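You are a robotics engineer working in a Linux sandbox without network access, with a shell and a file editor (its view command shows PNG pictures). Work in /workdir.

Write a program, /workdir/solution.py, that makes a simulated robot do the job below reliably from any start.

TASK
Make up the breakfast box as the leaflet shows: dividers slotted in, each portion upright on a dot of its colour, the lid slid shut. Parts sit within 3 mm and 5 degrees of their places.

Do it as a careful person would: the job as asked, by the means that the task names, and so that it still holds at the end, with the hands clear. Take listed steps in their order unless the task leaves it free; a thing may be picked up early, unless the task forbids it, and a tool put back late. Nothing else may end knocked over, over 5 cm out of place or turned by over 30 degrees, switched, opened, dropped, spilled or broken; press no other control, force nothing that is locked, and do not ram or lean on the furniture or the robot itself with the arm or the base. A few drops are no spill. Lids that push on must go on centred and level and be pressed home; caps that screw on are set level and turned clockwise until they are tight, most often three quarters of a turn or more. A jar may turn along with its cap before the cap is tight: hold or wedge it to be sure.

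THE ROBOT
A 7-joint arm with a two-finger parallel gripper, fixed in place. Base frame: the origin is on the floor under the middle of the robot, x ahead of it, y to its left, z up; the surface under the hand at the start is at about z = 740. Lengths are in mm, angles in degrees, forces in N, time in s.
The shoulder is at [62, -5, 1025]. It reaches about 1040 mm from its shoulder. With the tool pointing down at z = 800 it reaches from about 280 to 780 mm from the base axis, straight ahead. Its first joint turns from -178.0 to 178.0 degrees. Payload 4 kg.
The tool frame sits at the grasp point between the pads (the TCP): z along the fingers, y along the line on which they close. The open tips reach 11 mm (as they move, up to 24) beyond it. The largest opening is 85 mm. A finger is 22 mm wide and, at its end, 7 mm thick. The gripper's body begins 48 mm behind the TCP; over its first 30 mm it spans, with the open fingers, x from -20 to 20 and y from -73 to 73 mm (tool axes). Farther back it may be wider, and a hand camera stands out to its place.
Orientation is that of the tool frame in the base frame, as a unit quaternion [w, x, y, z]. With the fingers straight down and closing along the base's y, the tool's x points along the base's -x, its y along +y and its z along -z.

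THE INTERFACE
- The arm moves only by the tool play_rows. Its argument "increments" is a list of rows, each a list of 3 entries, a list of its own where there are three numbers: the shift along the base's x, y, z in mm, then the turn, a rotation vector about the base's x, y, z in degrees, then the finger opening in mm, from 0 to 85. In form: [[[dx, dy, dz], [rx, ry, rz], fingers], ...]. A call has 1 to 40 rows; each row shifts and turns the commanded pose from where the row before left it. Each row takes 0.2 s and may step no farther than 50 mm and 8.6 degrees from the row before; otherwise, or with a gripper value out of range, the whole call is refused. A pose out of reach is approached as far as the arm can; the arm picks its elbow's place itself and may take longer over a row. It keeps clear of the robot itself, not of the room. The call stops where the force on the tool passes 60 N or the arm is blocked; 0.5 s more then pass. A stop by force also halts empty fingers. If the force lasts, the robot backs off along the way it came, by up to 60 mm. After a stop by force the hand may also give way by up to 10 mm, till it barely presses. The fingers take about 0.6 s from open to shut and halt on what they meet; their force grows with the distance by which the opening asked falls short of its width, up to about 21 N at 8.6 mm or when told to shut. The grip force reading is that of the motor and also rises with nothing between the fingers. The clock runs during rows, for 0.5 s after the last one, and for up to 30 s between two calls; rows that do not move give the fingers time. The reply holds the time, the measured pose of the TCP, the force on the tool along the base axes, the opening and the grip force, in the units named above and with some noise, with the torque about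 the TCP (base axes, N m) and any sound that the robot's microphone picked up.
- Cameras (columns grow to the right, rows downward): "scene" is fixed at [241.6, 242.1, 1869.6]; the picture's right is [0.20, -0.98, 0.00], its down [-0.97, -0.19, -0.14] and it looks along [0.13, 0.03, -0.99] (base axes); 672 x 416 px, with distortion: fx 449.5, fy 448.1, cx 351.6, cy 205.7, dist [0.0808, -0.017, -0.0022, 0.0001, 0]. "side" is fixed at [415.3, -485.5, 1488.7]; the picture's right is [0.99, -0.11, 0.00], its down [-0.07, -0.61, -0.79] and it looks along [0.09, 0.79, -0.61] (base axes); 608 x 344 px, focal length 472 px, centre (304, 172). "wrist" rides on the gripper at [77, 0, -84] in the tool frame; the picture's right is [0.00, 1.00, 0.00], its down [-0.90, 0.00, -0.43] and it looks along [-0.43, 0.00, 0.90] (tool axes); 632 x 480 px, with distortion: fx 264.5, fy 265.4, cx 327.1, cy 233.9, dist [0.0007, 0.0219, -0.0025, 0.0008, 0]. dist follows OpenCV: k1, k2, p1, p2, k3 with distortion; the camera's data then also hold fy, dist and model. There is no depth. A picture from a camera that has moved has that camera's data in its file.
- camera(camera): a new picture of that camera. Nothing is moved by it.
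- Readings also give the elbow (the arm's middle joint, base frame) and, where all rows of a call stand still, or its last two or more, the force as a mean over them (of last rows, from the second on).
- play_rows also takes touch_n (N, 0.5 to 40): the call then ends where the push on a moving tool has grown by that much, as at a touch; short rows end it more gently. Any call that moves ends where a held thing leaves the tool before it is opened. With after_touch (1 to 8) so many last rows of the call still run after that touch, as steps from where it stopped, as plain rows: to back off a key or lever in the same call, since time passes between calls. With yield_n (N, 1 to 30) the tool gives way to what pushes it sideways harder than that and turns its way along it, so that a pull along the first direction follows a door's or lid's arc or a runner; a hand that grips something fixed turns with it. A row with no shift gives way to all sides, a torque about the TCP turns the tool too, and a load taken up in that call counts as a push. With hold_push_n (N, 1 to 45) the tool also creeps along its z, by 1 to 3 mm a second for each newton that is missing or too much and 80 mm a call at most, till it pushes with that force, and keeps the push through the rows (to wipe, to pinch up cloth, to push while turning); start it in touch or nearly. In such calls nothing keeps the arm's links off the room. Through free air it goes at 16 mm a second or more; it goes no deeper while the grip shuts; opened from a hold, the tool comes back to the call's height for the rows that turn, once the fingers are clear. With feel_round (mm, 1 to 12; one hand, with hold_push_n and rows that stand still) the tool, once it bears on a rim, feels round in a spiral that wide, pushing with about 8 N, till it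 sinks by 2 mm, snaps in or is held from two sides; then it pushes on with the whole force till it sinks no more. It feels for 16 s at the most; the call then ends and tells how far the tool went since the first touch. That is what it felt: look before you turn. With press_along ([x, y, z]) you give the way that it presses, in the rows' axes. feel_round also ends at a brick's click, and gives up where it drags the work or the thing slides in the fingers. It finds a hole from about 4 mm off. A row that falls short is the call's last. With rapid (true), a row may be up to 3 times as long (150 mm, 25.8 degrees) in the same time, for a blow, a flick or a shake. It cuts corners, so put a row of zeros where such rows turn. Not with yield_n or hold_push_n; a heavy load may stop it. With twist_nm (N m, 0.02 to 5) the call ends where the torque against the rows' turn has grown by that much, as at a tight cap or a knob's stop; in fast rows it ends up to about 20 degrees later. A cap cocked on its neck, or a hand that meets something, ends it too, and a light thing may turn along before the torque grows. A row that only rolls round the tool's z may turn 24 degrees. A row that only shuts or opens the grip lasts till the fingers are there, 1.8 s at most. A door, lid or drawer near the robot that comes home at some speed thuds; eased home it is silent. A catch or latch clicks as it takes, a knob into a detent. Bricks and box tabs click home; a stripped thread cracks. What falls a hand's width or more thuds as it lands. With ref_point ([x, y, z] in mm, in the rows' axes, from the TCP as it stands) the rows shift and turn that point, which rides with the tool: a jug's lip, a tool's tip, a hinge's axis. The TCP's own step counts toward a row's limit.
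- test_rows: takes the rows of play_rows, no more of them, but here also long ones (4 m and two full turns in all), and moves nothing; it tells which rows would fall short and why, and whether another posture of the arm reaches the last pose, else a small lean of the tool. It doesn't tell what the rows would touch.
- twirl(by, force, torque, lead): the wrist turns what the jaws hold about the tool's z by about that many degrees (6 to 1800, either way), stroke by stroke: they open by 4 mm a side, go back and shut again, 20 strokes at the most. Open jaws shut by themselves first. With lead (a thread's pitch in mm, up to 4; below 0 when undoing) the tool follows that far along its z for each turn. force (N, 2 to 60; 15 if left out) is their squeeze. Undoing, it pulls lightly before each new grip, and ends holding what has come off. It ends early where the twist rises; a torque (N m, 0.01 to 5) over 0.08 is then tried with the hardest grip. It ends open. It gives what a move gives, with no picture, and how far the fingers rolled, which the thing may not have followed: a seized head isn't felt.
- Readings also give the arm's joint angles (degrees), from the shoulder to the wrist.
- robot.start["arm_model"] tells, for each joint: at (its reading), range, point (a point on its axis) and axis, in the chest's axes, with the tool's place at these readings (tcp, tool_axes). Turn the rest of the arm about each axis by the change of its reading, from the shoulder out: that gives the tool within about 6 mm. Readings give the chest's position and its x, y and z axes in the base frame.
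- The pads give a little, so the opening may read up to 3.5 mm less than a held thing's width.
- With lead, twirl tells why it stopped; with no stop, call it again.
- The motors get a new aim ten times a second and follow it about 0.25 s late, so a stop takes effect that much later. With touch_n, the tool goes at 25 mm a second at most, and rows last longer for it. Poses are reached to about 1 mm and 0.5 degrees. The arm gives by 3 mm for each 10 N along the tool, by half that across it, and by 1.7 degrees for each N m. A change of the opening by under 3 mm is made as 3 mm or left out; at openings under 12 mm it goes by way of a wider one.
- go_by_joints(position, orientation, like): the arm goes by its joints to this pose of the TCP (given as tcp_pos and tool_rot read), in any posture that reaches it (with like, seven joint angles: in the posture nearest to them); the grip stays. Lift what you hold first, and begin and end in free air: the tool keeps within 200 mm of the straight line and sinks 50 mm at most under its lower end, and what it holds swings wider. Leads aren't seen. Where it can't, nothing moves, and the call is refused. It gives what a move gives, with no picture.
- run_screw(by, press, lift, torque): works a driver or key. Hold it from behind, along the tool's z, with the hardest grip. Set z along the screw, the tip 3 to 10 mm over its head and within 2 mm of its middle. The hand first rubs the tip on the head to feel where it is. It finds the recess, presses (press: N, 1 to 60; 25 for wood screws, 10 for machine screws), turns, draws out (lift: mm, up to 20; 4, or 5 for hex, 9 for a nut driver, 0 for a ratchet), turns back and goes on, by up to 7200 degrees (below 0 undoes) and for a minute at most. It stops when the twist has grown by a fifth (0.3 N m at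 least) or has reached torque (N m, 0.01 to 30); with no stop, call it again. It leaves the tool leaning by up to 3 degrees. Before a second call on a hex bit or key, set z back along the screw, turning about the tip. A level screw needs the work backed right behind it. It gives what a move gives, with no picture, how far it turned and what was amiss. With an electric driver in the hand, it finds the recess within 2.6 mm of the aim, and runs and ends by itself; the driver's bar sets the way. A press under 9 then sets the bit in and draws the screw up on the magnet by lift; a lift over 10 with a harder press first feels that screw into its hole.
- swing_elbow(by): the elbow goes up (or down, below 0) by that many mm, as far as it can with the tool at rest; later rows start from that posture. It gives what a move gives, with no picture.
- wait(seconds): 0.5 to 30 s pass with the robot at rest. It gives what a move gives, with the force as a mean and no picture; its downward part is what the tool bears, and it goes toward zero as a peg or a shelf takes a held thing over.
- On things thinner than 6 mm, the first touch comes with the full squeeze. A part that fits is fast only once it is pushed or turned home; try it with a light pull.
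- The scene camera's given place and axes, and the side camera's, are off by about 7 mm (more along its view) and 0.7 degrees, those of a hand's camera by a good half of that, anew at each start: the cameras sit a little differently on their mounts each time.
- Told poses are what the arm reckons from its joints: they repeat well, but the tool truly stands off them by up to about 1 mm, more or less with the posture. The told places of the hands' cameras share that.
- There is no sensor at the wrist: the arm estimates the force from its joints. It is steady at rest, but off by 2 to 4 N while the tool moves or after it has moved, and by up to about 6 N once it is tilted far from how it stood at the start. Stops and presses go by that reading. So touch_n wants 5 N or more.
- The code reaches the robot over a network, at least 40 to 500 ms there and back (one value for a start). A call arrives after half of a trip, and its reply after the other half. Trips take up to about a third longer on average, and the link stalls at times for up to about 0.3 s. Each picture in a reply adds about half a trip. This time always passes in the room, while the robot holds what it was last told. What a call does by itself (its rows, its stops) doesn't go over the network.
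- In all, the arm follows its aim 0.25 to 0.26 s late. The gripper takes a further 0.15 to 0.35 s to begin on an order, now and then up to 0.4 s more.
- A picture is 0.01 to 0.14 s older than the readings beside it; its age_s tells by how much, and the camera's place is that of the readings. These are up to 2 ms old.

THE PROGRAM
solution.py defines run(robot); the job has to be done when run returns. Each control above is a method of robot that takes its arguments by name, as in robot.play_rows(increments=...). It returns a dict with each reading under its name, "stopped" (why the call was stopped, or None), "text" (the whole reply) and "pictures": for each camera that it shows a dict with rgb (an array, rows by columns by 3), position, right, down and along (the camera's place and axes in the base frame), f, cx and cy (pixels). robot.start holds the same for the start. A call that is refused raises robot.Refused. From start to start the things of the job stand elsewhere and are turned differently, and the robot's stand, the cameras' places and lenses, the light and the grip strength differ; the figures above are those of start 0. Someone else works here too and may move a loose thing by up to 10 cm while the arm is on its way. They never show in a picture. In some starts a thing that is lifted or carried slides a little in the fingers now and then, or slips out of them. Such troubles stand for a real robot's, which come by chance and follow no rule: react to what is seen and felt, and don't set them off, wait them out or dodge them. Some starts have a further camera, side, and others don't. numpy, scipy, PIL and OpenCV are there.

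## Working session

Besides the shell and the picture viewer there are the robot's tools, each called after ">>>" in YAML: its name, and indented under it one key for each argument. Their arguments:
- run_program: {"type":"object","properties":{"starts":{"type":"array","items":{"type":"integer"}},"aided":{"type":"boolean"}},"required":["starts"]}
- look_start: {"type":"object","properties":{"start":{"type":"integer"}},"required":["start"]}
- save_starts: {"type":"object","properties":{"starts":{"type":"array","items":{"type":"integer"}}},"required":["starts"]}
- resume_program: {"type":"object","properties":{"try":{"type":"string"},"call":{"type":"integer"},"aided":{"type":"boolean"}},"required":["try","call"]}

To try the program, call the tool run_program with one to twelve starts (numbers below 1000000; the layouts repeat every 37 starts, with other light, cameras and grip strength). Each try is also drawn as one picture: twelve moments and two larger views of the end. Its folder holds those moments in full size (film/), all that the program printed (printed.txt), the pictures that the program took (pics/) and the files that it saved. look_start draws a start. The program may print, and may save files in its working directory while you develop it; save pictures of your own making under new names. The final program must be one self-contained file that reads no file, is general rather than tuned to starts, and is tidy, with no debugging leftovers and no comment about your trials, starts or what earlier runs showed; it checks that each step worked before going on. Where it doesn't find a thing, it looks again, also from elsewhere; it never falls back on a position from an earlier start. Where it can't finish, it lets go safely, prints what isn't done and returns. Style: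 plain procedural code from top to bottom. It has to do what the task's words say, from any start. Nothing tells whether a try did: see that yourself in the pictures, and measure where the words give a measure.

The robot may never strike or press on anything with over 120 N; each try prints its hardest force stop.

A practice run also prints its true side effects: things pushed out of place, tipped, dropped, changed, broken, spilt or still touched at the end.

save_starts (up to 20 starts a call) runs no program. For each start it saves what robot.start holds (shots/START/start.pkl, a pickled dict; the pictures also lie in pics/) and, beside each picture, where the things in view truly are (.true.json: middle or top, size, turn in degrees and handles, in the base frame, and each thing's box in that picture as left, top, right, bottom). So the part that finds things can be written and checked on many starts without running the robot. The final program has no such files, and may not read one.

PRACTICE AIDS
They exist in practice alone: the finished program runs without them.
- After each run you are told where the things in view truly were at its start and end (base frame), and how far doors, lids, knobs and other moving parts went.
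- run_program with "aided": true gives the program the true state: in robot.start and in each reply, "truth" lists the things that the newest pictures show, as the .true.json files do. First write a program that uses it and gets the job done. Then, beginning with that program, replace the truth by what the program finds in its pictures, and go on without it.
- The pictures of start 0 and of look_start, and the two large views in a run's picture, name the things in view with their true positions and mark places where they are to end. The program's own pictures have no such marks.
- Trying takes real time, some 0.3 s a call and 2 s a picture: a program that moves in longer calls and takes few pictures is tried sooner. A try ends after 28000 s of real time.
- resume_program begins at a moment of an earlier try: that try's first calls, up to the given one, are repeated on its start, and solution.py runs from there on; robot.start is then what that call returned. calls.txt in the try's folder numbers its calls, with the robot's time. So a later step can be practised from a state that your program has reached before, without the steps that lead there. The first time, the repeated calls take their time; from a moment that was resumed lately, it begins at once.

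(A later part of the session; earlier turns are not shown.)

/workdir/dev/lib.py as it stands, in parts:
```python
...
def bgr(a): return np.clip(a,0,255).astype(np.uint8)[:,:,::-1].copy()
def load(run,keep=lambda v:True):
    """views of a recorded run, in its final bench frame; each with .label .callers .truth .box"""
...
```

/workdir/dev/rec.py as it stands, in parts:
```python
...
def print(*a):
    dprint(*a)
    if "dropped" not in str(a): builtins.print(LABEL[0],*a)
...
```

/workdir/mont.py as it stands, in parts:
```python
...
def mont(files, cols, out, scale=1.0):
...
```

>>> run_program:
  starts: [56,6,71,51]
  aided: true

```text
start 56: the program ran to its end; ended at 562 s after 312 calls; force stops 0; side effects: none; picture: runs/039_start56/film.png
truly, at the start (base frame, mm): long divider middle [406.0, 420.0, 770.0], turned -45.0 degrees; short divider middle [175.0, 688.0, 770.0], turned 45.0 degrees; short divider middle [204.0, 658.0, 770.0], turned 45.0 degrees; short divider middle [234.0, 629.0, 770.0], turned 45.0 degrees; short divider middle [264.0, 599.0, 770.0], turned 45.0 degrees; strawberry jam jar middle [683.0, 102.0, 772.0], turned -134.0 degrees; marmalade jar middle [830.0, 223.0, 772.0], turned 23.0 degrees; plum jam jar middle [786.0, 113.0, 759.0], turned 41.0 degrees; nut spread jar middle [499.0, 181.0, 772.0], turned -45.0 degrees; biscuit roll middle [665.0, 346.0, 772.0], turned -45.0 degrees; green tea tin middle [554.0, 133.0, 771.0], turned 120.0 degrees; ground coffee tin middle [815.0, 81.0, 762.0], turned -21.0 degrees; creamer tub middle [622.0, 266.0, 769.0], turned 170.0 degrees; creamer tub middle [612.0, 39.0, 769.0], turned 35.0 degrees; sugar drum middle [743.0, 264.0, 769.0], turned 10.0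 degrees; sliding lid middle [339.0, 353.0, 760.0], turned -45.0 degrees
truly, at the end (base frame, mm): long divider middle [415.0, 444.0, 766.0], turned -45.0 degrees; short divider middle [175.0, 688.0, 770.0], turned 45.0 degrees; short divider middle [204.0, 658.0, 770.0], turned 45.0 degrees; short divider middle [234.0, 629.0, 770.0], turned 45.0 degrees; short divider middle [264.0, 599.0, 770.0], turned 45.0 degrees; strawberry jam jar middle [683.0, 102.0, 772.0], turned -134.0 degrees; marmalade jar middle [830.0, 223.0, 772.0], turned 23.0 degrees; plum jam jar middle [786.0, 113.0, 759.0], turned 41.0 degrees; nut spread jar middle [499.0, 181.0, 772.0], turned -45.0 degrees; biscuit roll middle [665.0, 346.0, 772.0], turned -45.0 degrees; green tea tin middle [554.0, 133.0, 771.0], turned 120.0 degrees; ground coffee tin middle [815.0, 81.0, 762.0], turned -21.0 degrees; creamer tub middle [622.0, 266.0, 769.0], turned 170.0 degrees; creamer tub middle [612.0, 39.0, 769.0], turned 35.0 degrees; sugar drum middle [743.0, 264.0, 769.0], turned 10.0 degrees; sliding lid middle [339.0, 353.0, 760.0], turned -45.0 degrees
s0 Trouble: the divider was missed
s0 Trouble: the divider was missed
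s0 Trouble: the fingers met something on their way down
s0 Trouble: the divider was missed
s0 Trouble: the fallen divider cannot be taken
s0 Trouble: the fallen divider cannot be taken
s0 Trouble: the fallen divider cannot be taken
s0 Trouble: the fingers met something on their way down
s0 Trouble: the divider was missed
s0 Trouble: the fingers met something on their way down
s0 Trouble: the fallen divider cannot be taken
s0 Not done: the long divider, short divider 1, short divider 2, short divider 3, short divider 4, the red portion, the orange portion, the purple portion, the brown portion, the yellow portion, the green portion, the black portion, the white portion, the white portion, the pink portion, the lid

start 6: the program ran to its end; ended at 1675 s after 1028 calls; force stops 0; side effects: none; picture: runs/039_start6/film.png
truly, at the start (base frame, mm): long divider middle [441.0, 455.0, 770.0], turned -45.0 degrees; short divider middle [210.0, 723.0, 770.0], turned 45.0 degrees; short divider middle [240.0, 694.0, 770.0], turned 45.0 degrees; short divider middle [270.0, 664.0, 770.0], turned 45.0 degrees; short divider middle [299.0, 634.0, 770.0], turned 45.0 degrees; strawberry jam jar middle [645.0, 216.0, 772.0], turned -45.0 degrees; marmalade jar middle [689.0, 73.0, 772.0], turned 11.0 degrees; plum jam jar middle [786.0, 106.0, 759.0], turned -131.0 degrees; nut spread jar middle [564.0, 184.0, 772.0], turned -169.0 degrees; biscuit roll middle [706.0, 183.0, 772.0], turned -37.0 degrees; green tea tin middle [875.0, 198.0, 762.0], turned -42.0 degrees; ground coffee tin middle [762.0, 237.0, 771.0], turned -16.0 degrees; creamer tub middle [635.0, 120.0, 769.0], turned -122.0 degrees; creamer tub middle [682.0, 328.0, 769.0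], turned -54.0 degrees; sugar drum middle [597.0, 254.0, 769.0], turned -24.0 degrees; sliding lid middle [375.0, 389.0, 760.0], turned -45.0 degrees
truly, at the end (base frame, mm): long divider middle [511.0, 525.0, 772.0], turned 135.0 degrees; short divider middle [226.0, 738.0, 770.0], turned 46.0 degrees; short divider middle [256.0, 709.0, 770.0], turned 46.0 degrees; short divider middle [286.0, 679.0, 770.0], turned 45.0 degrees; short divider middle [377.0, 596.0, 819.0], turned 77.0 degrees; strawberry jam jar middle [645.0, 216.0, 772.0], turned -45.0 degrees; marmalade jar middle [689.0, 73.0, 772.0], turned 11.0 degrees; plum jam jar middle [786.0, 106.0, 759.0], turned -131.0 degrees; nut spread jar middle [564.0, 184.0, 772.0], turned -169.0 degrees; biscuit roll middle [706.0, 183.0, 772.0], turned -37.0 degrees; green tea tin middle [875.0, 198.0, 762.0], turned -42.0 degrees; ground coffee tin middle [762.0, 237.0, 771.0], turned -16.0 degrees; creamer tub middle [635.0, 120.0, 769.0], turned -122.0 degrees; creamer tub middle [682.0, 328.0, 769.0], turned -54.0 degrees; sugar drum middle [597.0, 254.0, 769.0], turned -24.0 degrees; sliding lid middle [397.0, 368.0, 760.0], turned -45.0 degrees
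s0 Trouble: the fingers met something on their way down
s0 Trouble: the divider is no longer where it was
s0 Trouble: the divider is not seen in the hand
s0 Trouble: the divider is no longer where it was
s0 Trouble: the divider is no longer where it was
s1 Trouble: the fingers met something on their way down
s1 Trouble: the fingers met something on their way down
s1 Trouble: the divider is not seen in the hand
s1 Trouble: the divider is not seen in the hand
s1 Trouble: the divider is not seen in the hand
s1 Trouble: the divider is not seen in the hand
s1 Trouble: the divider is not seen in the hand
s1 Trouble: the divider is not seen in the hand
s1 Trouble: the divider is no longer where it was
s1 Trouble: the divider is no longer where it was
s1 Trouble: the divider is not seen in the hand
s1 Not done: short divider 1, short divider 2, short divider 3, short divider 4, the red portion, the orange portion, the purple portion, the brown portion, the yellow portion, the green portion, the black portion, the white portion, the white portion, the pink portion, the lid

start 71: the program ran to its end; ended at 1772 s after 1209 calls; force stops 0; side effects: none; picture: runs/039_start71/film.png
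truly, at the start (base frame, mm): long divider middle [406.0, 420.0, 770.0], turned -45.0 degrees; short divider middle [175.0, 688.0, 770.0], turned 45.0 degrees; short divider middle [204.0, 658.0, 770.0], turned 45.0 degrees; short divider middle [234.0, 629.0, 770.0], turned 45.0 degrees; short divider middle [264.0, 599.0, 770.0], turned 45.0 degrees; strawberry jam jar middle [723.0, 275.0, 772.0], turned 112.0 degrees; marmalade jar middle [572.0, 158.0, 772.0], turned -163.0 degrees; plum jam jar middle [602.0, 291.0, 772.0], turned -118.0 degrees; nut spread jar middle [675.0, 190.0, 772.0], turned 166.0 degrees; biscuit roll middle [602.0, 58.0, 772.0], turned -133.0 degrees; green tea tin middle [691.0, 5.0, 758.0], turned 53.0 degrees; ground coffee tin middle [758.0, 57.0, 762.0], turned 20.0 degrees; creamer tub middle [662.0, 345.0, 769.0], turned -69.0 degrees; creamer tub middle [813.0, 167.0, 764.0], turned -85.0 degrees; sugar drum middle [680.0, 98.0, 769.0], turned 155.0 degrees; sliding lid middle [339.0, 354.0, 760.0], turned -45.0 degrees
truly, at the end (base frame, mm): long divider middle [503.0, 438.0, 772.0], turned 135.0 degrees; short divider middle [124.0, 751.0, 742.0], turned 41.0 degrees; short divider middle [420.0, 504.0, 798.0], turned -89.0 degrees; short divider middle [480.0, 461.0, 772.0], turned 45.0 degrees; short divider middle [435.0, 506.0, 772.0], turned 45.0 degrees; strawberry jam jar middle [723.0, 275.0, 772.0], turned 112.0 degrees; marmalade jar middle [572.0, 158.0, 772.0], turned -163.0 degrees; plum jam jar middle [613.0, 281.0, 772.0], turned -121.0 degrees; nut spread jar middle [675.0, 189.0, 772.0], turned 166.0 degrees; biscuit roll middle [602.0, 58.0, 772.0], turned -133.0 degrees; green tea tin middle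 [691.0, 5.0, 758.0], turned 53.0 degrees; ground coffee tin middle [758.0, 57.0, 762.0], turned 20.0 degrees; creamer tub middle [667.0, 341.0, 769.0], turned -71.0 degrees; creamer tub middle [813.0, 167.0, 764.0], turned -85.0 degrees; sugar drum middle [680.0, 98.0, 769.0], turned 155.0 degrees; sliding lid middle [339.0, 354.0, 760.0], turned -45.0 degrees
s0 Trouble: the divider is not seen in the hand
s0 Trouble: the divider is not seen in the hand
s0 Trouble: the divider is not seen in the hand
s0 Trouble: the divider slipped out of the fingers
s0 Trouble: the divider slipped out of the fingers
s2 Trouble: the fingers met something beside the divider
s2 Trouble: the divider is not seen in the hand
s2 Trouble: the fingers met something beside the divider
s2 Trouble: the fingers met something beside the divider
s2 Trouble: the fingers met something beside the divider
s2 Trouble: the fingers met something beside the divider
s3 Trouble: the fallen divider cannot be taken
s3 Trouble: the fallen divider cannot be taken
s3 Trouble: the fallen divider cannot be taken
s3 Trouble: the fallen divider cannot be taken
s3 Trouble: the fallen divider cannot be taken
s3 Trouble: the fallen divider cannot be taken
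s3 Trouble: the fallen divider cannot be taken
s3 Trouble: the fallen divider cannot be taken
s3 Trouble: the fallen divider cannot be taken
s3 Trouble: the fallen divider cannot be taken
s3 Trouble: the fallen divider cannot be taken
s3 Not done: short divider 3, short divider 4, the red portion, the orange portion, the purple portion, the brown portion, the yellow portion, the green portion, the black portion, the white portion, the white portion, the pink portion, the lid

start 51: the program ran to its end; ended at 1223 s after 768 calls; force stops 0; side effects: none; picture: runs/039_start51/film.png
truly, at the start (base frame, mm): long divider middle [300.0, 385.0, 770.0], turned -45.0 degrees; short divider middle [69.0, 653.0, 770.0], turned 45.0 degrees; short divider middle [98.0, 623.0, 770.0], turned 45.0 degrees; short divider middle [128.0, 593.0, 770.0], turned 45.0 degrees; short divider middle [158.0, 564.0, 770.0], turned 45.0 degrees; strawberry jam jar middle [716.0, 97.0, 759.0], turned -139.0 degrees; marmalade jar middle [615.0, -7.0, 759.0], turned 45.0 degrees; plum jam jar middle [571.0, 223.0, 772.0], turned 51.0 degrees; nut spread jar middle [457.0, 110.0, 772.0], turned 105.0 degrees; biscuit roll middle [639.0, 90.0, 772.0], turned -69.0 degrees; green tea tin middle [708.0, 218.0, 771.0], turned 27.0 degrees; ground coffee tin middle [644.0, 286.0, 771.0], turned 113.0 degrees; creamer tub middle [522.0, 75.0, 769.0], turned 0.0 degrees; creamer tub middle [497.0, 233.0, 769.0], turned 122.0 degrees; sugar drum middle [511.0, 158.0, 769.0], turned -102.0 degrees; sliding lid middle [233.0, 318.0, 760.0], turned -45.0 degrees
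truly, at the end (base frame, mm): long divider middle [371.0, 454.0, 772.0], turned -45.0 degrees; short divider middle [70.0, 651.0, 770.0], turned 45.0 degrees; short divider middle [277.0, 631.0, 751.0], turned 51.0 degrees; short divider middle [348.0, 478.0, 772.0], turned 45.0 degrees; short divider middle [303.0, 523.0, 772.0], turned 45.0 degrees; strawberry jam jar middle [716.0, 97.0, 759.0], turned -139.0 degrees; marmalade jar middle [615.0, -7.0, 759.0], turned 45.0 degrees; plum jam jar middle [571.0, 223.0, 772.0], turned 51.0 degrees; nut spread jar middle [457.0, 110.0, 772.0], turned 105.0 degrees; biscuit roll middle [639.0, 90.0, 772.0], turned -69.0 degrees; green tea tin middle [708.0, 218.0, 771.0], turned 27.0 degrees; ground coffee tin middle [644.0, 286.0, 771.0], turned 113.0 degrees; creamer tub middle [522.0, 75.0, 769.0], turned 0.0 degrees; creamer tub middle [497.0, 233.0, 769.0], turned 122.0 degrees; sugar drum middle [511.0, 158.0, 769.0], turned -102.0 degrees; sliding lid middle [233.0, 318.0, 760.0], turned -45.0 degrees
s0 Trouble: the fallen divider cannot be taken
s0 Trouble: the fallen divider cannot be taken
s0 Trouble: the divider is not seen in the hand
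s0 Trouble: the divider does not go down into its slots
s3 Trouble: the arm did not get where it should: it fell short
s3 Trouble: the divider is not seen in the hand
s3 Trouble: the divider is not seen in the hand
s3 Trouble: the fallen divider cannot be taken
s3 Trouble: the fallen divider cannot be taken
s3 Trouble: the fallen divider cannot be taken
s3 Trouble: the fallen divider cannot be taken
s3 Trouble: the fallen divider cannot be taken
s3 Trouble: the fallen divider cannot be taken
s3 Trouble: the fallen divider cannot be taken
s3 Trouble: the fallen divider cannot be taken
s3 Not done: short divider 3, short divider 4, the red portion, the orange portion, the purple portion, the brown portion, the yellow portion, the green portion, the black portion, the white portion, the white portion, the pink portion, the lid
```

```bash
cd /workdir; for s in 56 51; do echo "=== $s"; grep -v -E " far | near | fits |STOP" runs/039_start$s/debug.txt | cut -c1-140 | head -52; done
```

```text
=== 56
s0 hover 0.81 [-0.  -0.7 -0. ]
--- drop 0 2 5 85.2
Trouble: dropped
s0 fit [ -8.8 -67.9   7.9] 0.61 rise 0.0 [1.5 0. ]
s0 astray [ -8.8 -67.9   7.9] err [ 1.6 13.6 -3.1] tilt 90.0 0 top -90.29
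s0 touch -0.54 [ 0.6 -1.6  3.7]
Trouble: the divider was missed
s0 fit [ -9.  -67.7   5.2] 0.63 rise -0.0 [2.8 0. ]
s0 astray [ -9.  -67.7   5.2] err [ 0.8  8.9 -5.8] tilt 90.0 15 top -90.08
s0 touch -0.12 [ 0.2  0.2 -0.1]
Trouble: the divider was missed
s0 fit [-10.1 -65.   -3.3] 0.54 rise 0.0 [0. 0.]
s0 astray [-10.1 -65.   -3.3] err [ -0.4  11.6 -14.4] tilt 90.0 15 top -90.01
s0 touch 4.8 [ 1.5 -1.2  1.2]
Trouble: the fingers met something on their way down
s0 fit [-10.1 -65.   -2.5] 0.54 rise 0.0 [0. 0.]
s0 astray [-10.1 -65.   -2.5] err [ -0.3  11.5 -13.5] tilt 90.0 15 top -90.02
s0 lag 277.0 [-1.  -0.4 -5.4] [ 0.4  0.2 -0.1] [ 0.2 -1.5  5.3]
s0 touch 3.43 [ 0.2 -1.6  4.7]
Trouble: the divider was missed
s0 fit [ -3.6 -61.  -16.5] 0.53 rise -0.0 [0. 0.]
s0 astray [ -3.6 -61.  -16.5] err [  6.9  14.8 -27.5] tilt 90.0 0 top 89.72
Trouble: the fallen divider cannot be taken
s0 fit [ -5.8 -60.8 -16.6] 0.62 rise 0.0 [0. 0.]
s0 astray [ -5.8 -60.8 -16.6] err [  4.7  15.1 -27.6] tilt 90.0 0 top 89.73
Trouble: the fallen divider cannot be taken
s0 fit [ -9.9 -60.7 -16.4] 0.59 rise 0.0 [0. 0.]
s0 astray [ -9.9 -60.7 -16.4] err [  0.6  15.2 -27.5] tilt 90.0 0 top 89.78
Trouble: the fallen divider cannot be taken
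s0 fit [-10.1 -60.9  -3.8] 0.68 rise -0.0 [0. 0.]
s0 astray [-10.1 -60.9  -3.8] err [  0.4  15.  -14.8] tilt 90.0 0 top -90.29
s0 touch 5.21 [0.7 0.1 2. ]
Trouble: the fingers met something on their way down
s0 fit [ -9.4 -67.9   7.6] 0.6 rise -0.0 [1.8 0. ]
s0 astray [ -9.4 -67.9   7.6] err [ 1.1  7.9 -3.4] tilt 90.0 0 top -90.41
s0 touch -0.27 [ 1.  -0.6  4.9]
Trouble: the divider was missed
s0 fit [-10.4 -60.9  -3.5] 0.66 rise -0.0 [0. 0.]
s0 astray [-10.4 -60.9  -3.5] err [  0.1  15.  -14.5] tilt 90.0 0 top 89.68
s0 touch 4.74 [1.1 2.2 1.1]
Trouble: the fingers met something on their way down
s0 fit [ -9.8 -62.9  -8.9] 0.7 rise -34.76 [0. 0.]
s0 astray [ -9.8 -62.9  -8.9] err [  0.7  13.  -20. ] tilt 55.24 0 top -91.57
Trouble: the fallen divider cannot be taken
Not done: the long divider, short divider 1, short divider 2, short divider 3, short divider 4, the red portion, the orange portion, the pur
box [-234.1  -73.5    0. ] 0.0 stra 526.8,-23.6; marm 545.5,101.9; plum 592.0,-7.1 TILT 90; nut  340.7,-97.5; bisc 341.8,72.6; gree 413.6,-9
box at [0. 0. 0.] 0.0 cpu 83
=== 51
s0 hover 0.77 [ 0.  -0.9  0. ]
--- drop 0 0 5 76.0
Trouble: dropped
s0 fit [-20.4 -99.9  -1.5] 0.55 rise 90.0 [0. 0.]
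s0 astray [-20.4 -99.9  -1.5] err [-20.1   1.7 -16.1] tilt 0.0 10 top 107.47
Trouble: the fallen divider cannot be taken
s0 fit [-17.8 -99.8  -2.3] 0.53 rise 90.0 [0. 0.]
s0 astray [-17.8 -99.8  -2.3] err [-17.4   1.8 -16.9] tilt 0.0 10 top 149.7
Trouble: the fallen divider cannot be taken
s0 fit [ -12.2 -100.3   32.1] 0.55 rise 90.0 [1.  0.8]
s0 astray [ -12.2 -100.3   32.1] err [-11.9   1.3  17.5] tilt 0.0 10 top -7.16
s0 hover 0.6 [-0.  -0.4  0. ]
s0 held divide 0.1 [-0.1 -0.6  0. ] [-0.  -0.  -0.1] true-seen [-26.1  94.5  79.4]
Trouble: the divider is not seen in the hand
s0 fit [-18.1 -99.4  17.9] 0.65 rise 90.0 [0.2 0.2]
s0 astray [-18.1 -99.4  17.9] err [-17.7  -0.6   3.3] tilt 0.0 0 top -86.68
s0 hover 0.6 [ 0.  -0.3  0. ]
s0 held divide 0.81 [-0.1  0.4  0. ] [0.  0.  0.2] true-seen [17.7 -0.6  3.5]
s0 levelled [ 0.1 -0.3  1.3] [-1.2 -0.9  1.1]
s0 held divide 0.83 [-0.  0. -0.] [0.  0.1 0. ] true-seen [17.7 -0.4 -0.3]
s0 held divide 0.83 [-0.   0.  -0.1] [-0.   0.1  0. ] true-seen [17.7 -0.4 -2.4]
s0 held divide 0.74 [-0.   0.  -0.1] [-0.   0.1  0. ] true-seen [18.5 -0.3 -3.2]
Trouble: the divider does not go down into its slots
s0 fit [  0.  -99.3  13.4] 0.81 rise 90.0 [2.4 0. ]
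s0 astray [  0.  -99.3  13.4] err [ 0.4  0.9 -1.2] tilt 0.0 0 top -67.15
s0 hover 0.72 [ 0.  -0.5  0. ]
s0 check 0.88 [-0.  -0.  -0.6]
s1 hover 0.59 [-0.7 -0.5 -0. ]
--- drop 1 1 6 467.7
Trouble: dropped
s1 fit [-198.2  -55.4   11. ] 0.92 rise 90.0 [2.1 0.2]
s1 astray [-198.2  -55.4   11. ] err [0.3 0.3 0.4] tilt 0.0 0 top -3.9
s1 hover 0.86 [-1.2 -0.2 -0.1]
s1 check 0.78 [-0.  -0.  -0.4]
s2 hover 0.57 [-1.2 -0.4 -0.1]
--- drop 2 3 9 549.6
Trouble: dropped
s2 fit [-179.6  -59.9    8.4] 0.85 rise 54.49 [6.6 0.1]
s2 astray [-179.6  -59.9    8.4] err [ 1.3  0.7 -0.2] tilt 35.51 36 top 12.38
s2 hover 0.9 [-0.1  0.1 -0.2]
s2 lag 598.8 [ 2.2  0.  -6.7] [-0.1  0.4  0.2] [-0.8 -2.2 11.5]
s2 check 0.72 [-0.  -0.  -0.4]
s3 hover 0.78 [-0.7 -0.5 -0. ]
--- drop 3 6 11 640.9
Trouble: dropped
s3 fit [-98.4  32.2 -10.6] 0.3 rise 0.0 [0. 0.]
s3 fit [-115.3    3.    24.4] 0.28 rise -0.0 [0. 0.]
s3 fit [-99.2  29.5  -6.2] 0.34 rise -0.0 [0. 0.]
s3 fit [102.4  11.2  -0.5] 0.31 rise 0.0 [0.  0.3]
s3 fit [-98.3  31.2  -8.5] 0.32 rise 0.0 [0. 0.]
s3 lag 753.2 [   9.4 -156.8   28.3] [-8.8 23.  27.7] [-1.3 -1.7  0.1]
s3 unwind it fell short [63.5, 21.6, -65.3, 127.1, 56.1, 63.4, -131.7]
```

```bash
cd /workdir && for s in 6 71; do echo "=== $s"; grep -v -E " far | near | fits |STOP| fit " runs/039_start$s/debug.txt | sed -e 's/  */ /g' -e 's/Trouble: the/T:/' | cut -c1-110 | head -62; done; echo; grep -v -E " far | near | fits |STOP| fit " runs/039_start51/debug.txt | sed -e 's/  */ /g' -e 's/Trouble: the/T:/' | cut -c1-110 | sed -n '38,54p'
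```

```text
=== 6
s0 hover 0.82 [ 0. -0.6 -0. ]
--- drop 0 2 5 80.0
Trouble: dropped
s0 astray [ 15.3 -10.8 30.1] err [ 6.4 -0.6 1.5] tilt 82.33 91 top -98.75
s0 touch -2.46 [0.3 0.7 0.9]
s0 astray [-52.8 8.7 51.7] err [ 6.2 4.6 -11.9] tilt 90.0 90 top -120.94
s0 touch 15.05 [-1.1 1.8 -0.9]
T: fingers met something on their way down
s0 astray [-60.6 15.3 50. ] err [ -2.4 9. -13.7] tilt 90.0 90 top -120.95
s0 hover 0.12 [ 0. -0.5 -0.9]
T: divider is no longer where it was
s0 astray [-120.4 44.3 60.2] err [-62.2 38.1 -3.4] tilt 90.0 90 top -120.67
s0 hover 0.67 [-0. -1.2 -1.9]
s0 lag 390.6 [-1.1 -4.5 1.2] [-10. 0. 0.1] [-1.3 -1.6 0. ]
s0 held divide 0.04 [-0.1 -0.5 -0. ] [-0. 0. -0.2] true-seen [-41.7 -32.6 28.8]
T: divider is not seen in the hand
s0 astray [-40.8 26.5 49.9] err [ 6.7 4. -13.8] tilt 90.0 90 top -127.2
s0 hover 0.2 [ 0. -0.1 0.1]
T: divider is no longer where it was
s0 astray [-49.5 34.1 48.4] err [ -2. 11.6 -15.3] tilt 90.0 90 top -127.35
s0 hover 0.22 [ 0. -0.2 0.2]
T: divider is no longer where it was
s0 astray [-47. 21.8 64.5] err [ 0.6 -0.7 0.9] tilt 90.0 90 top -127.28
s0 hover 0.84 [ 0. -0.2 -0.5]
s0 levelled [ 0.1 -1.5 11.3] [-1.2 1.1 0.9]
s0 check 0.93 [ 0. -0.5 0.2]
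s1 hover 0.79 [-0.9 0.1 0.1]
--- drop 1 2 6 591.6
Trouble: dropped
s1 astray [-189.9 -43.7 -4.7] err [ 1.4 0.6 -0.3] tilt 90.0 90 top 2.42
s1 push [-290.5 -137.2 18.1] [-0. 28. 0.] lean 30.0
s1 touch -1.37 [-2.3 1.7 0.6]
s1 astray [-190. -43.5 -4.9] err [ 1.3 0.9 -0.5] tilt 90.0 90 top 2.43
s1 touch 13.95 [0.2 1.6 1.3]
T: fingers met something on their way down
s1 astray [-190. -43.5 -5.1] err [ 1.3 0.8 -0.7] tilt 90.0 90 top 2.41
s1 touch 7.2 [0.6 0.6 2.2]
T: fingers met something on their way down
s1 astray [-190. -43.6 -4.8] err [ 1.3 0.7 -0.4] tilt 90.0 90 top 2.43
s1 push [-192.9 23.7 18.7] [ 0.7 -16. 0. ] lean 15.0
s1 touch -1.07 [1.8 1.1 1.6]
s1 astray [-189.6 -59.3 -5. ] err [ 1. -0.2 -0.6] tilt 90.0 90 top 2.72
s1 touch 0.08 [-0.8 -1.5 3.6]
s1 astray [-134.7 -37.8 64.4] err [ 1.4 -0.4 0.8] tilt 90.0 90 top 45.57
s1 hover 0.58 [-0.1 0.3 0.1]
s1 held divide 0.25 [ 2.1 -0.1 0.9] [ 0. 0. -0.] true-seen [-71.6 -27.2 -1.2]
T: divider is not seen in the hand
s1 astray [-147.2 -45.2 64.1] err [ 0.9 -0.1 0.5] tilt 90.0 90 top 31.04
s1 touch -0.51 [-0.8 0.6 2.2]
s1 astray [-134.2 -38.6 64.3] err [ 1.2 -0.5 0.7] tilt 90.0 90 top 45.9
s1 hover 0.64 [-0.1 0.4 0.2]
s1 held divide 0.16 [ 2. -0.5 0.9] [ 0. 0. -0.1] true-seen [-71.6 -25.6 -0.9]
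T: divider is not seen in the hand
s1 astray [-146.3 -46.2 64.3] err [ 1.2 -0.3 0.7] tilt 90.0 90 top 31.23
s1 touch -0.78 [-1.3 -0.8 2.9]
s1 astray [-134.3 -38.5 64.4] err [ 1.1 -0.4 0.8] tilt 90.0 90 top 45.15
s1 hover 0.51 [ 0.2 -0.3 0.1]
s1 held divide 0.18 [ 2.5 -0.1 1.1] [-0. 0. -0.] true-seen [-72.3 -26.9 -1.5]
T: divider is not seen in the hand
s1 astray [-147.1 -46.2 63.9] err [1.1 0.4 0.3] tilt 90.0 90 top 30.34
s1 touch -0.32 [-0.5 1.3 2.3]
s1 astray [-133.6 -38. 64.2] err [1.8 0.1 0.5] tilt 90.0 90 top 45.05
=== 71
s0 hover 0.79 [-0. -0.7 0. ]
--- drop 0 1 5 72.2
Trouble: dropped
s0 astray [ -0.1 -86.3 10.5] err [-1. -0.3 -1.9] tilt 90.0 74 top 89.97
s0 push [181.2 -94.4 18.1] [-40. 0. 0.] lean 30.0
s0 touch -1.13 [-0.6 0.6 -1.2]
s0 astray [-39.4 -87.2 9.6] err [-0.8 0.2 0.2] tilt 90.0 90 top 89.9
s0 touch -2.1 [-0.9 -0.9 0.4]
s0 astray [-55.2 2.2 63.7] err [-0.4 -0.2 0.3] tilt 90.0 90 top -119.86
s0 hover 0.86 [ 0. -0.1 -0.2]
s0 lag 227.7 [-0. 2.8 -9.1] [-0.5 -0. 0.3] [-1.3 2.8 11.5]
s0 held divide 0.38 [-0.2 -0.7 0.1] [-0. -0.1 -0.4] true-seen [-0.2 1.3 17.2]
T: divider is not seen in the hand
s0 lag 242.4 [-0.3 3.3 -3. ] [-0.4 0.3 0.5] [ 0.4 -3.7 3.8]
s0 lag 244.2 [-0.6 3.2 -2.9] [-0.4 0.4 0.6] [-0.3 -1.4 -2.4]
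s0 astray [-58.3 3.8 41.5] err [ 0.1 -0.8 2.1] tilt 79.39 88 top -108.19
s0 touch -2.16 [-0.4 -0.4 -0.1]
s0 astray [-54. 1.6 64. ] err [-1.3 -0.1 0.5] tilt 90.0 90 top -117.95
s0 hover 0.88 [ 0. -0.3 -0.1]
s0 held divide 0.18 [ 0. 0. -0.] [0. 0. 0.1] true-seen [52.2 18.2 54.5]
T: divider is not seen in the hand
s0 astray [-55.3 5.5 41. ] err [-0.4 0.2 2.6] tilt 77.72 86 top -104.75
s0 touch -0.66 [ 0.2 -0.6 -0.1]
s0 astray [-54. 1.7 64.5] err [-0.5 -0.7 1.1] tilt 90.0 90 top -117.37
s0 hover 0.88 [ 0. -0.4 0.1]
s0 held divide 0.16 [ 0. 0.2 -0. ] [0. 0. 0.1] true-seen [49.8 21.4 54.2]
T: divider is not seen in the hand
s0 astray [-54. 7.2 41.2] err [-0.6 -0.8 2.7] tilt 81.06 90 top -106.64
s0 touch -0.54 [-0.8 1.1 0.8]
s0 astray [-54.6 2. 63.7] err [-1.1 -0.5 0.3] tilt 90.0 90 top -118.56
s0 hover 0.86 [ 0. -0.1 -0.2]
s0 lag 604.3 [ 4.8 -0.9 -2.1] [-0.4 0.3 -0.3] [-4.9 0.6 0.2]
s0 lag 609.2 [ 5.4 0.9 -10.9] [-0.6 0.9 -0.4] [-5.7 -2. 12. ]
s0 levelled [-5.7 1.3 4.7] [-5.4 -1.7 11.7]
s0 lag 611.9 [-4.8 -1.8 10.2] [ 0.5 -0.7 0.5] [-2.2 -0.1 -0.7]
s0 held divide 0.59 [-0.1 -0.5 0.1] [-0. -0.1 -0.2] true-seen [ 0.1 0.3 15.2]
T: divider slipped out of the fingers
s0 astray [ 12.7 -20.7 64. ] err [-0.3 -0.4 0.6] tilt 90.0 90 top -174.93
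s0 hover 0.84 [-0. 0.2 -0.1]
s0 levelled [ 0.2 -0.6 10.6] [ 0.4 0.4 -0.2]
T: divider slipped out of the fingers
s0 astray [-6.6 3.1 63.6] err [-0.6 0. 0.2] tilt 90.0 90 top -44.81
s0 hover 0.81 [0. 0.3 0.2]
s0 levelled [-0.7 0.8 10.4] [ 0.6 0.2 -0.3]
s0 check 0.88 [ 0. -0.3 -0.3]
s1 hover 0.83 [-0.3 -0.1 0.1]
--- drop 1 3 8 778.6
Trouble: dropped
s1 astray [-143.5 -53.4 -4.5] err [-0.9 -0.8 0. ] tilt 90.0 90 top 21.55
s1 push [-129. -43.4 18.1] [-7.4 -2.9 0. ] lean 30.0
s1 touch 0.37 [ 0.3 -1.8 -1. ]
s1 astray [-151.3 -56.1 -4.6] err [-1. 0. -0.] tilt 90.0 90 top 21.55
s1 touch 0.02 [-0.4 -0.1 1.7]
s1 astray [-73.9 -59.7 64.1] err [-0.6 0.1 0.7] tilt 90.0 90 top 45.49
s1 hover 0.84 [ 0.3 -0.2 -0. ]
s1 levelled [-0.8 -0.1 8.6] [-0.4 -0.6 2.1]
s1 lag 935.8 [ 2.8 -0.5 -6.9] [0.1 0.4 0.1] [-0.1 -4. 10.5]
s1 check 0.69 [-0. -0.1 -0.3]
s2 hover 0.83 [-0.3 -0. 0.1]
--- drop 2 1 10 976.9
Trouble: dropped
s2 astray [-286.5 -90.9 9.6] err [-1.1 -0.3 0.1] tilt 90.0 90 top 173.6

Trouble: dropped
s3 lag 753.2 [ 9.4 -156.8 28.3] [-8.8 23. 27.7] [-1.3 -1.7 0.1]
s3 unwind it fell short [63.5, 21.6, -65.3, 127.1, 56.1, 63.4, -131.7]
s3 lag 754.1 [-7.5 -0.1 14.2] [0.1 0. 0. ] [-0.4 -0.8 -0.1]
s3 lag 774.4 [98.3 25.4 16. ] [ 4.9 -6.2 -16.9] [-1.5 -1.6 -0.7]
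s3 unwind it fell short [76.3, 6.4, -27.4, 138.5, 41.5, 42.1, -110.8]
s3 lag 787.7 [76.6 -1.8 3.9] [ 1.3 -2.2 -4.5] [ 0.4 -2.1 -0.9]
s3 unwind it fell short [77.9, 16.4, -39.8, 131.8, 46.8, 55.4, -139.1]
T: arm did not get where it should: it fell short
s3 astray [-117. 7. 33.5] err [ 0.5 0.9 -0.1] tilt 101.34 98 top 13.45
s3 touch -1.64 [-0.4 -1. -0.3]
s3 astray [-142.1 23.9 64.1] err [0.2 0.2 0.5] tilt 90.0 90 top -35.77
s3 hover 0.83 [ 0.3 -0. -0.3]
s3 held divide 0.25 [ 1.5 -0.6 0.4] [ 0. 0. -0.1] true-seen [-35.1 -29.9 70.6]
T: divider is not seen in the hand
s3 astray [-154.2 29.2 64.2] err [ 0.9 -0.1 0.6] tilt 90.0 90 top -26.58
s3 hover 0.83 [-0.1 0. -0.3]
```

```bash
cd /workdir && cat > dev/t53.py <<'E'
exec(open('/workdir/dev/lib.py').read())
run=sys.argv[1]; t0,t1=eval(sys.argv[2])
V=[v for v in load(run,lambda v:t0<=v.time<=t1) if t0<=v.time<=t1 and v.on_hand]
for v in V: print(v.time,v.callers[1:4],v.tool.p.round(0))
mont([bgr(v.rgb) for v in V[:9]],3,'/workdir/v/a.png',0.62)
E
python3 - <<'E'
exec(open('/workdir/dev/lib.py').read())
V=load('039_start6',lambda v:False)
print([(round(v.time),v.callers[2][:9]) for v in V if v.label=='s1' and v.callers[2] in('take_by_faces','lower_divider')])
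E
```

```text
[(867, 'lower_div'), (986, 'lower_div'), (1108, 'lower_div'), (1225, 'lower_div'), (1346, 'lower_div'), (1470, 'lower_div'), (1658, 'lower_div')]
```

```bash
cd /workdir && python3 dev/t53.py 039_start6 '(838,892)'; awk '$2>=850 && $2<=868' runs/039_start6/calls.txt | cut -c1-200
```

```text
840.4 ['take_by_faces', 'recover_divider', 'slot_divider'] [-95. -35. 142.]
866.7 ['lower_divider', 'lower_divider', 'slot_divider'] [-108.  -23.  113.]
889.0 ['look_at', 'views_round', 'clues_round'] [-230. -175.  174.]
531 850.2 s play_rows
532 853.3 s play_rows
533 855.8 s play_rows
534 859.6 s play_rows
535 861.3 s play_rows
536 863.5 s play_rows
537 865.5 s swing_elbow
538 866.7 s wait
539 866.9 s camera
```

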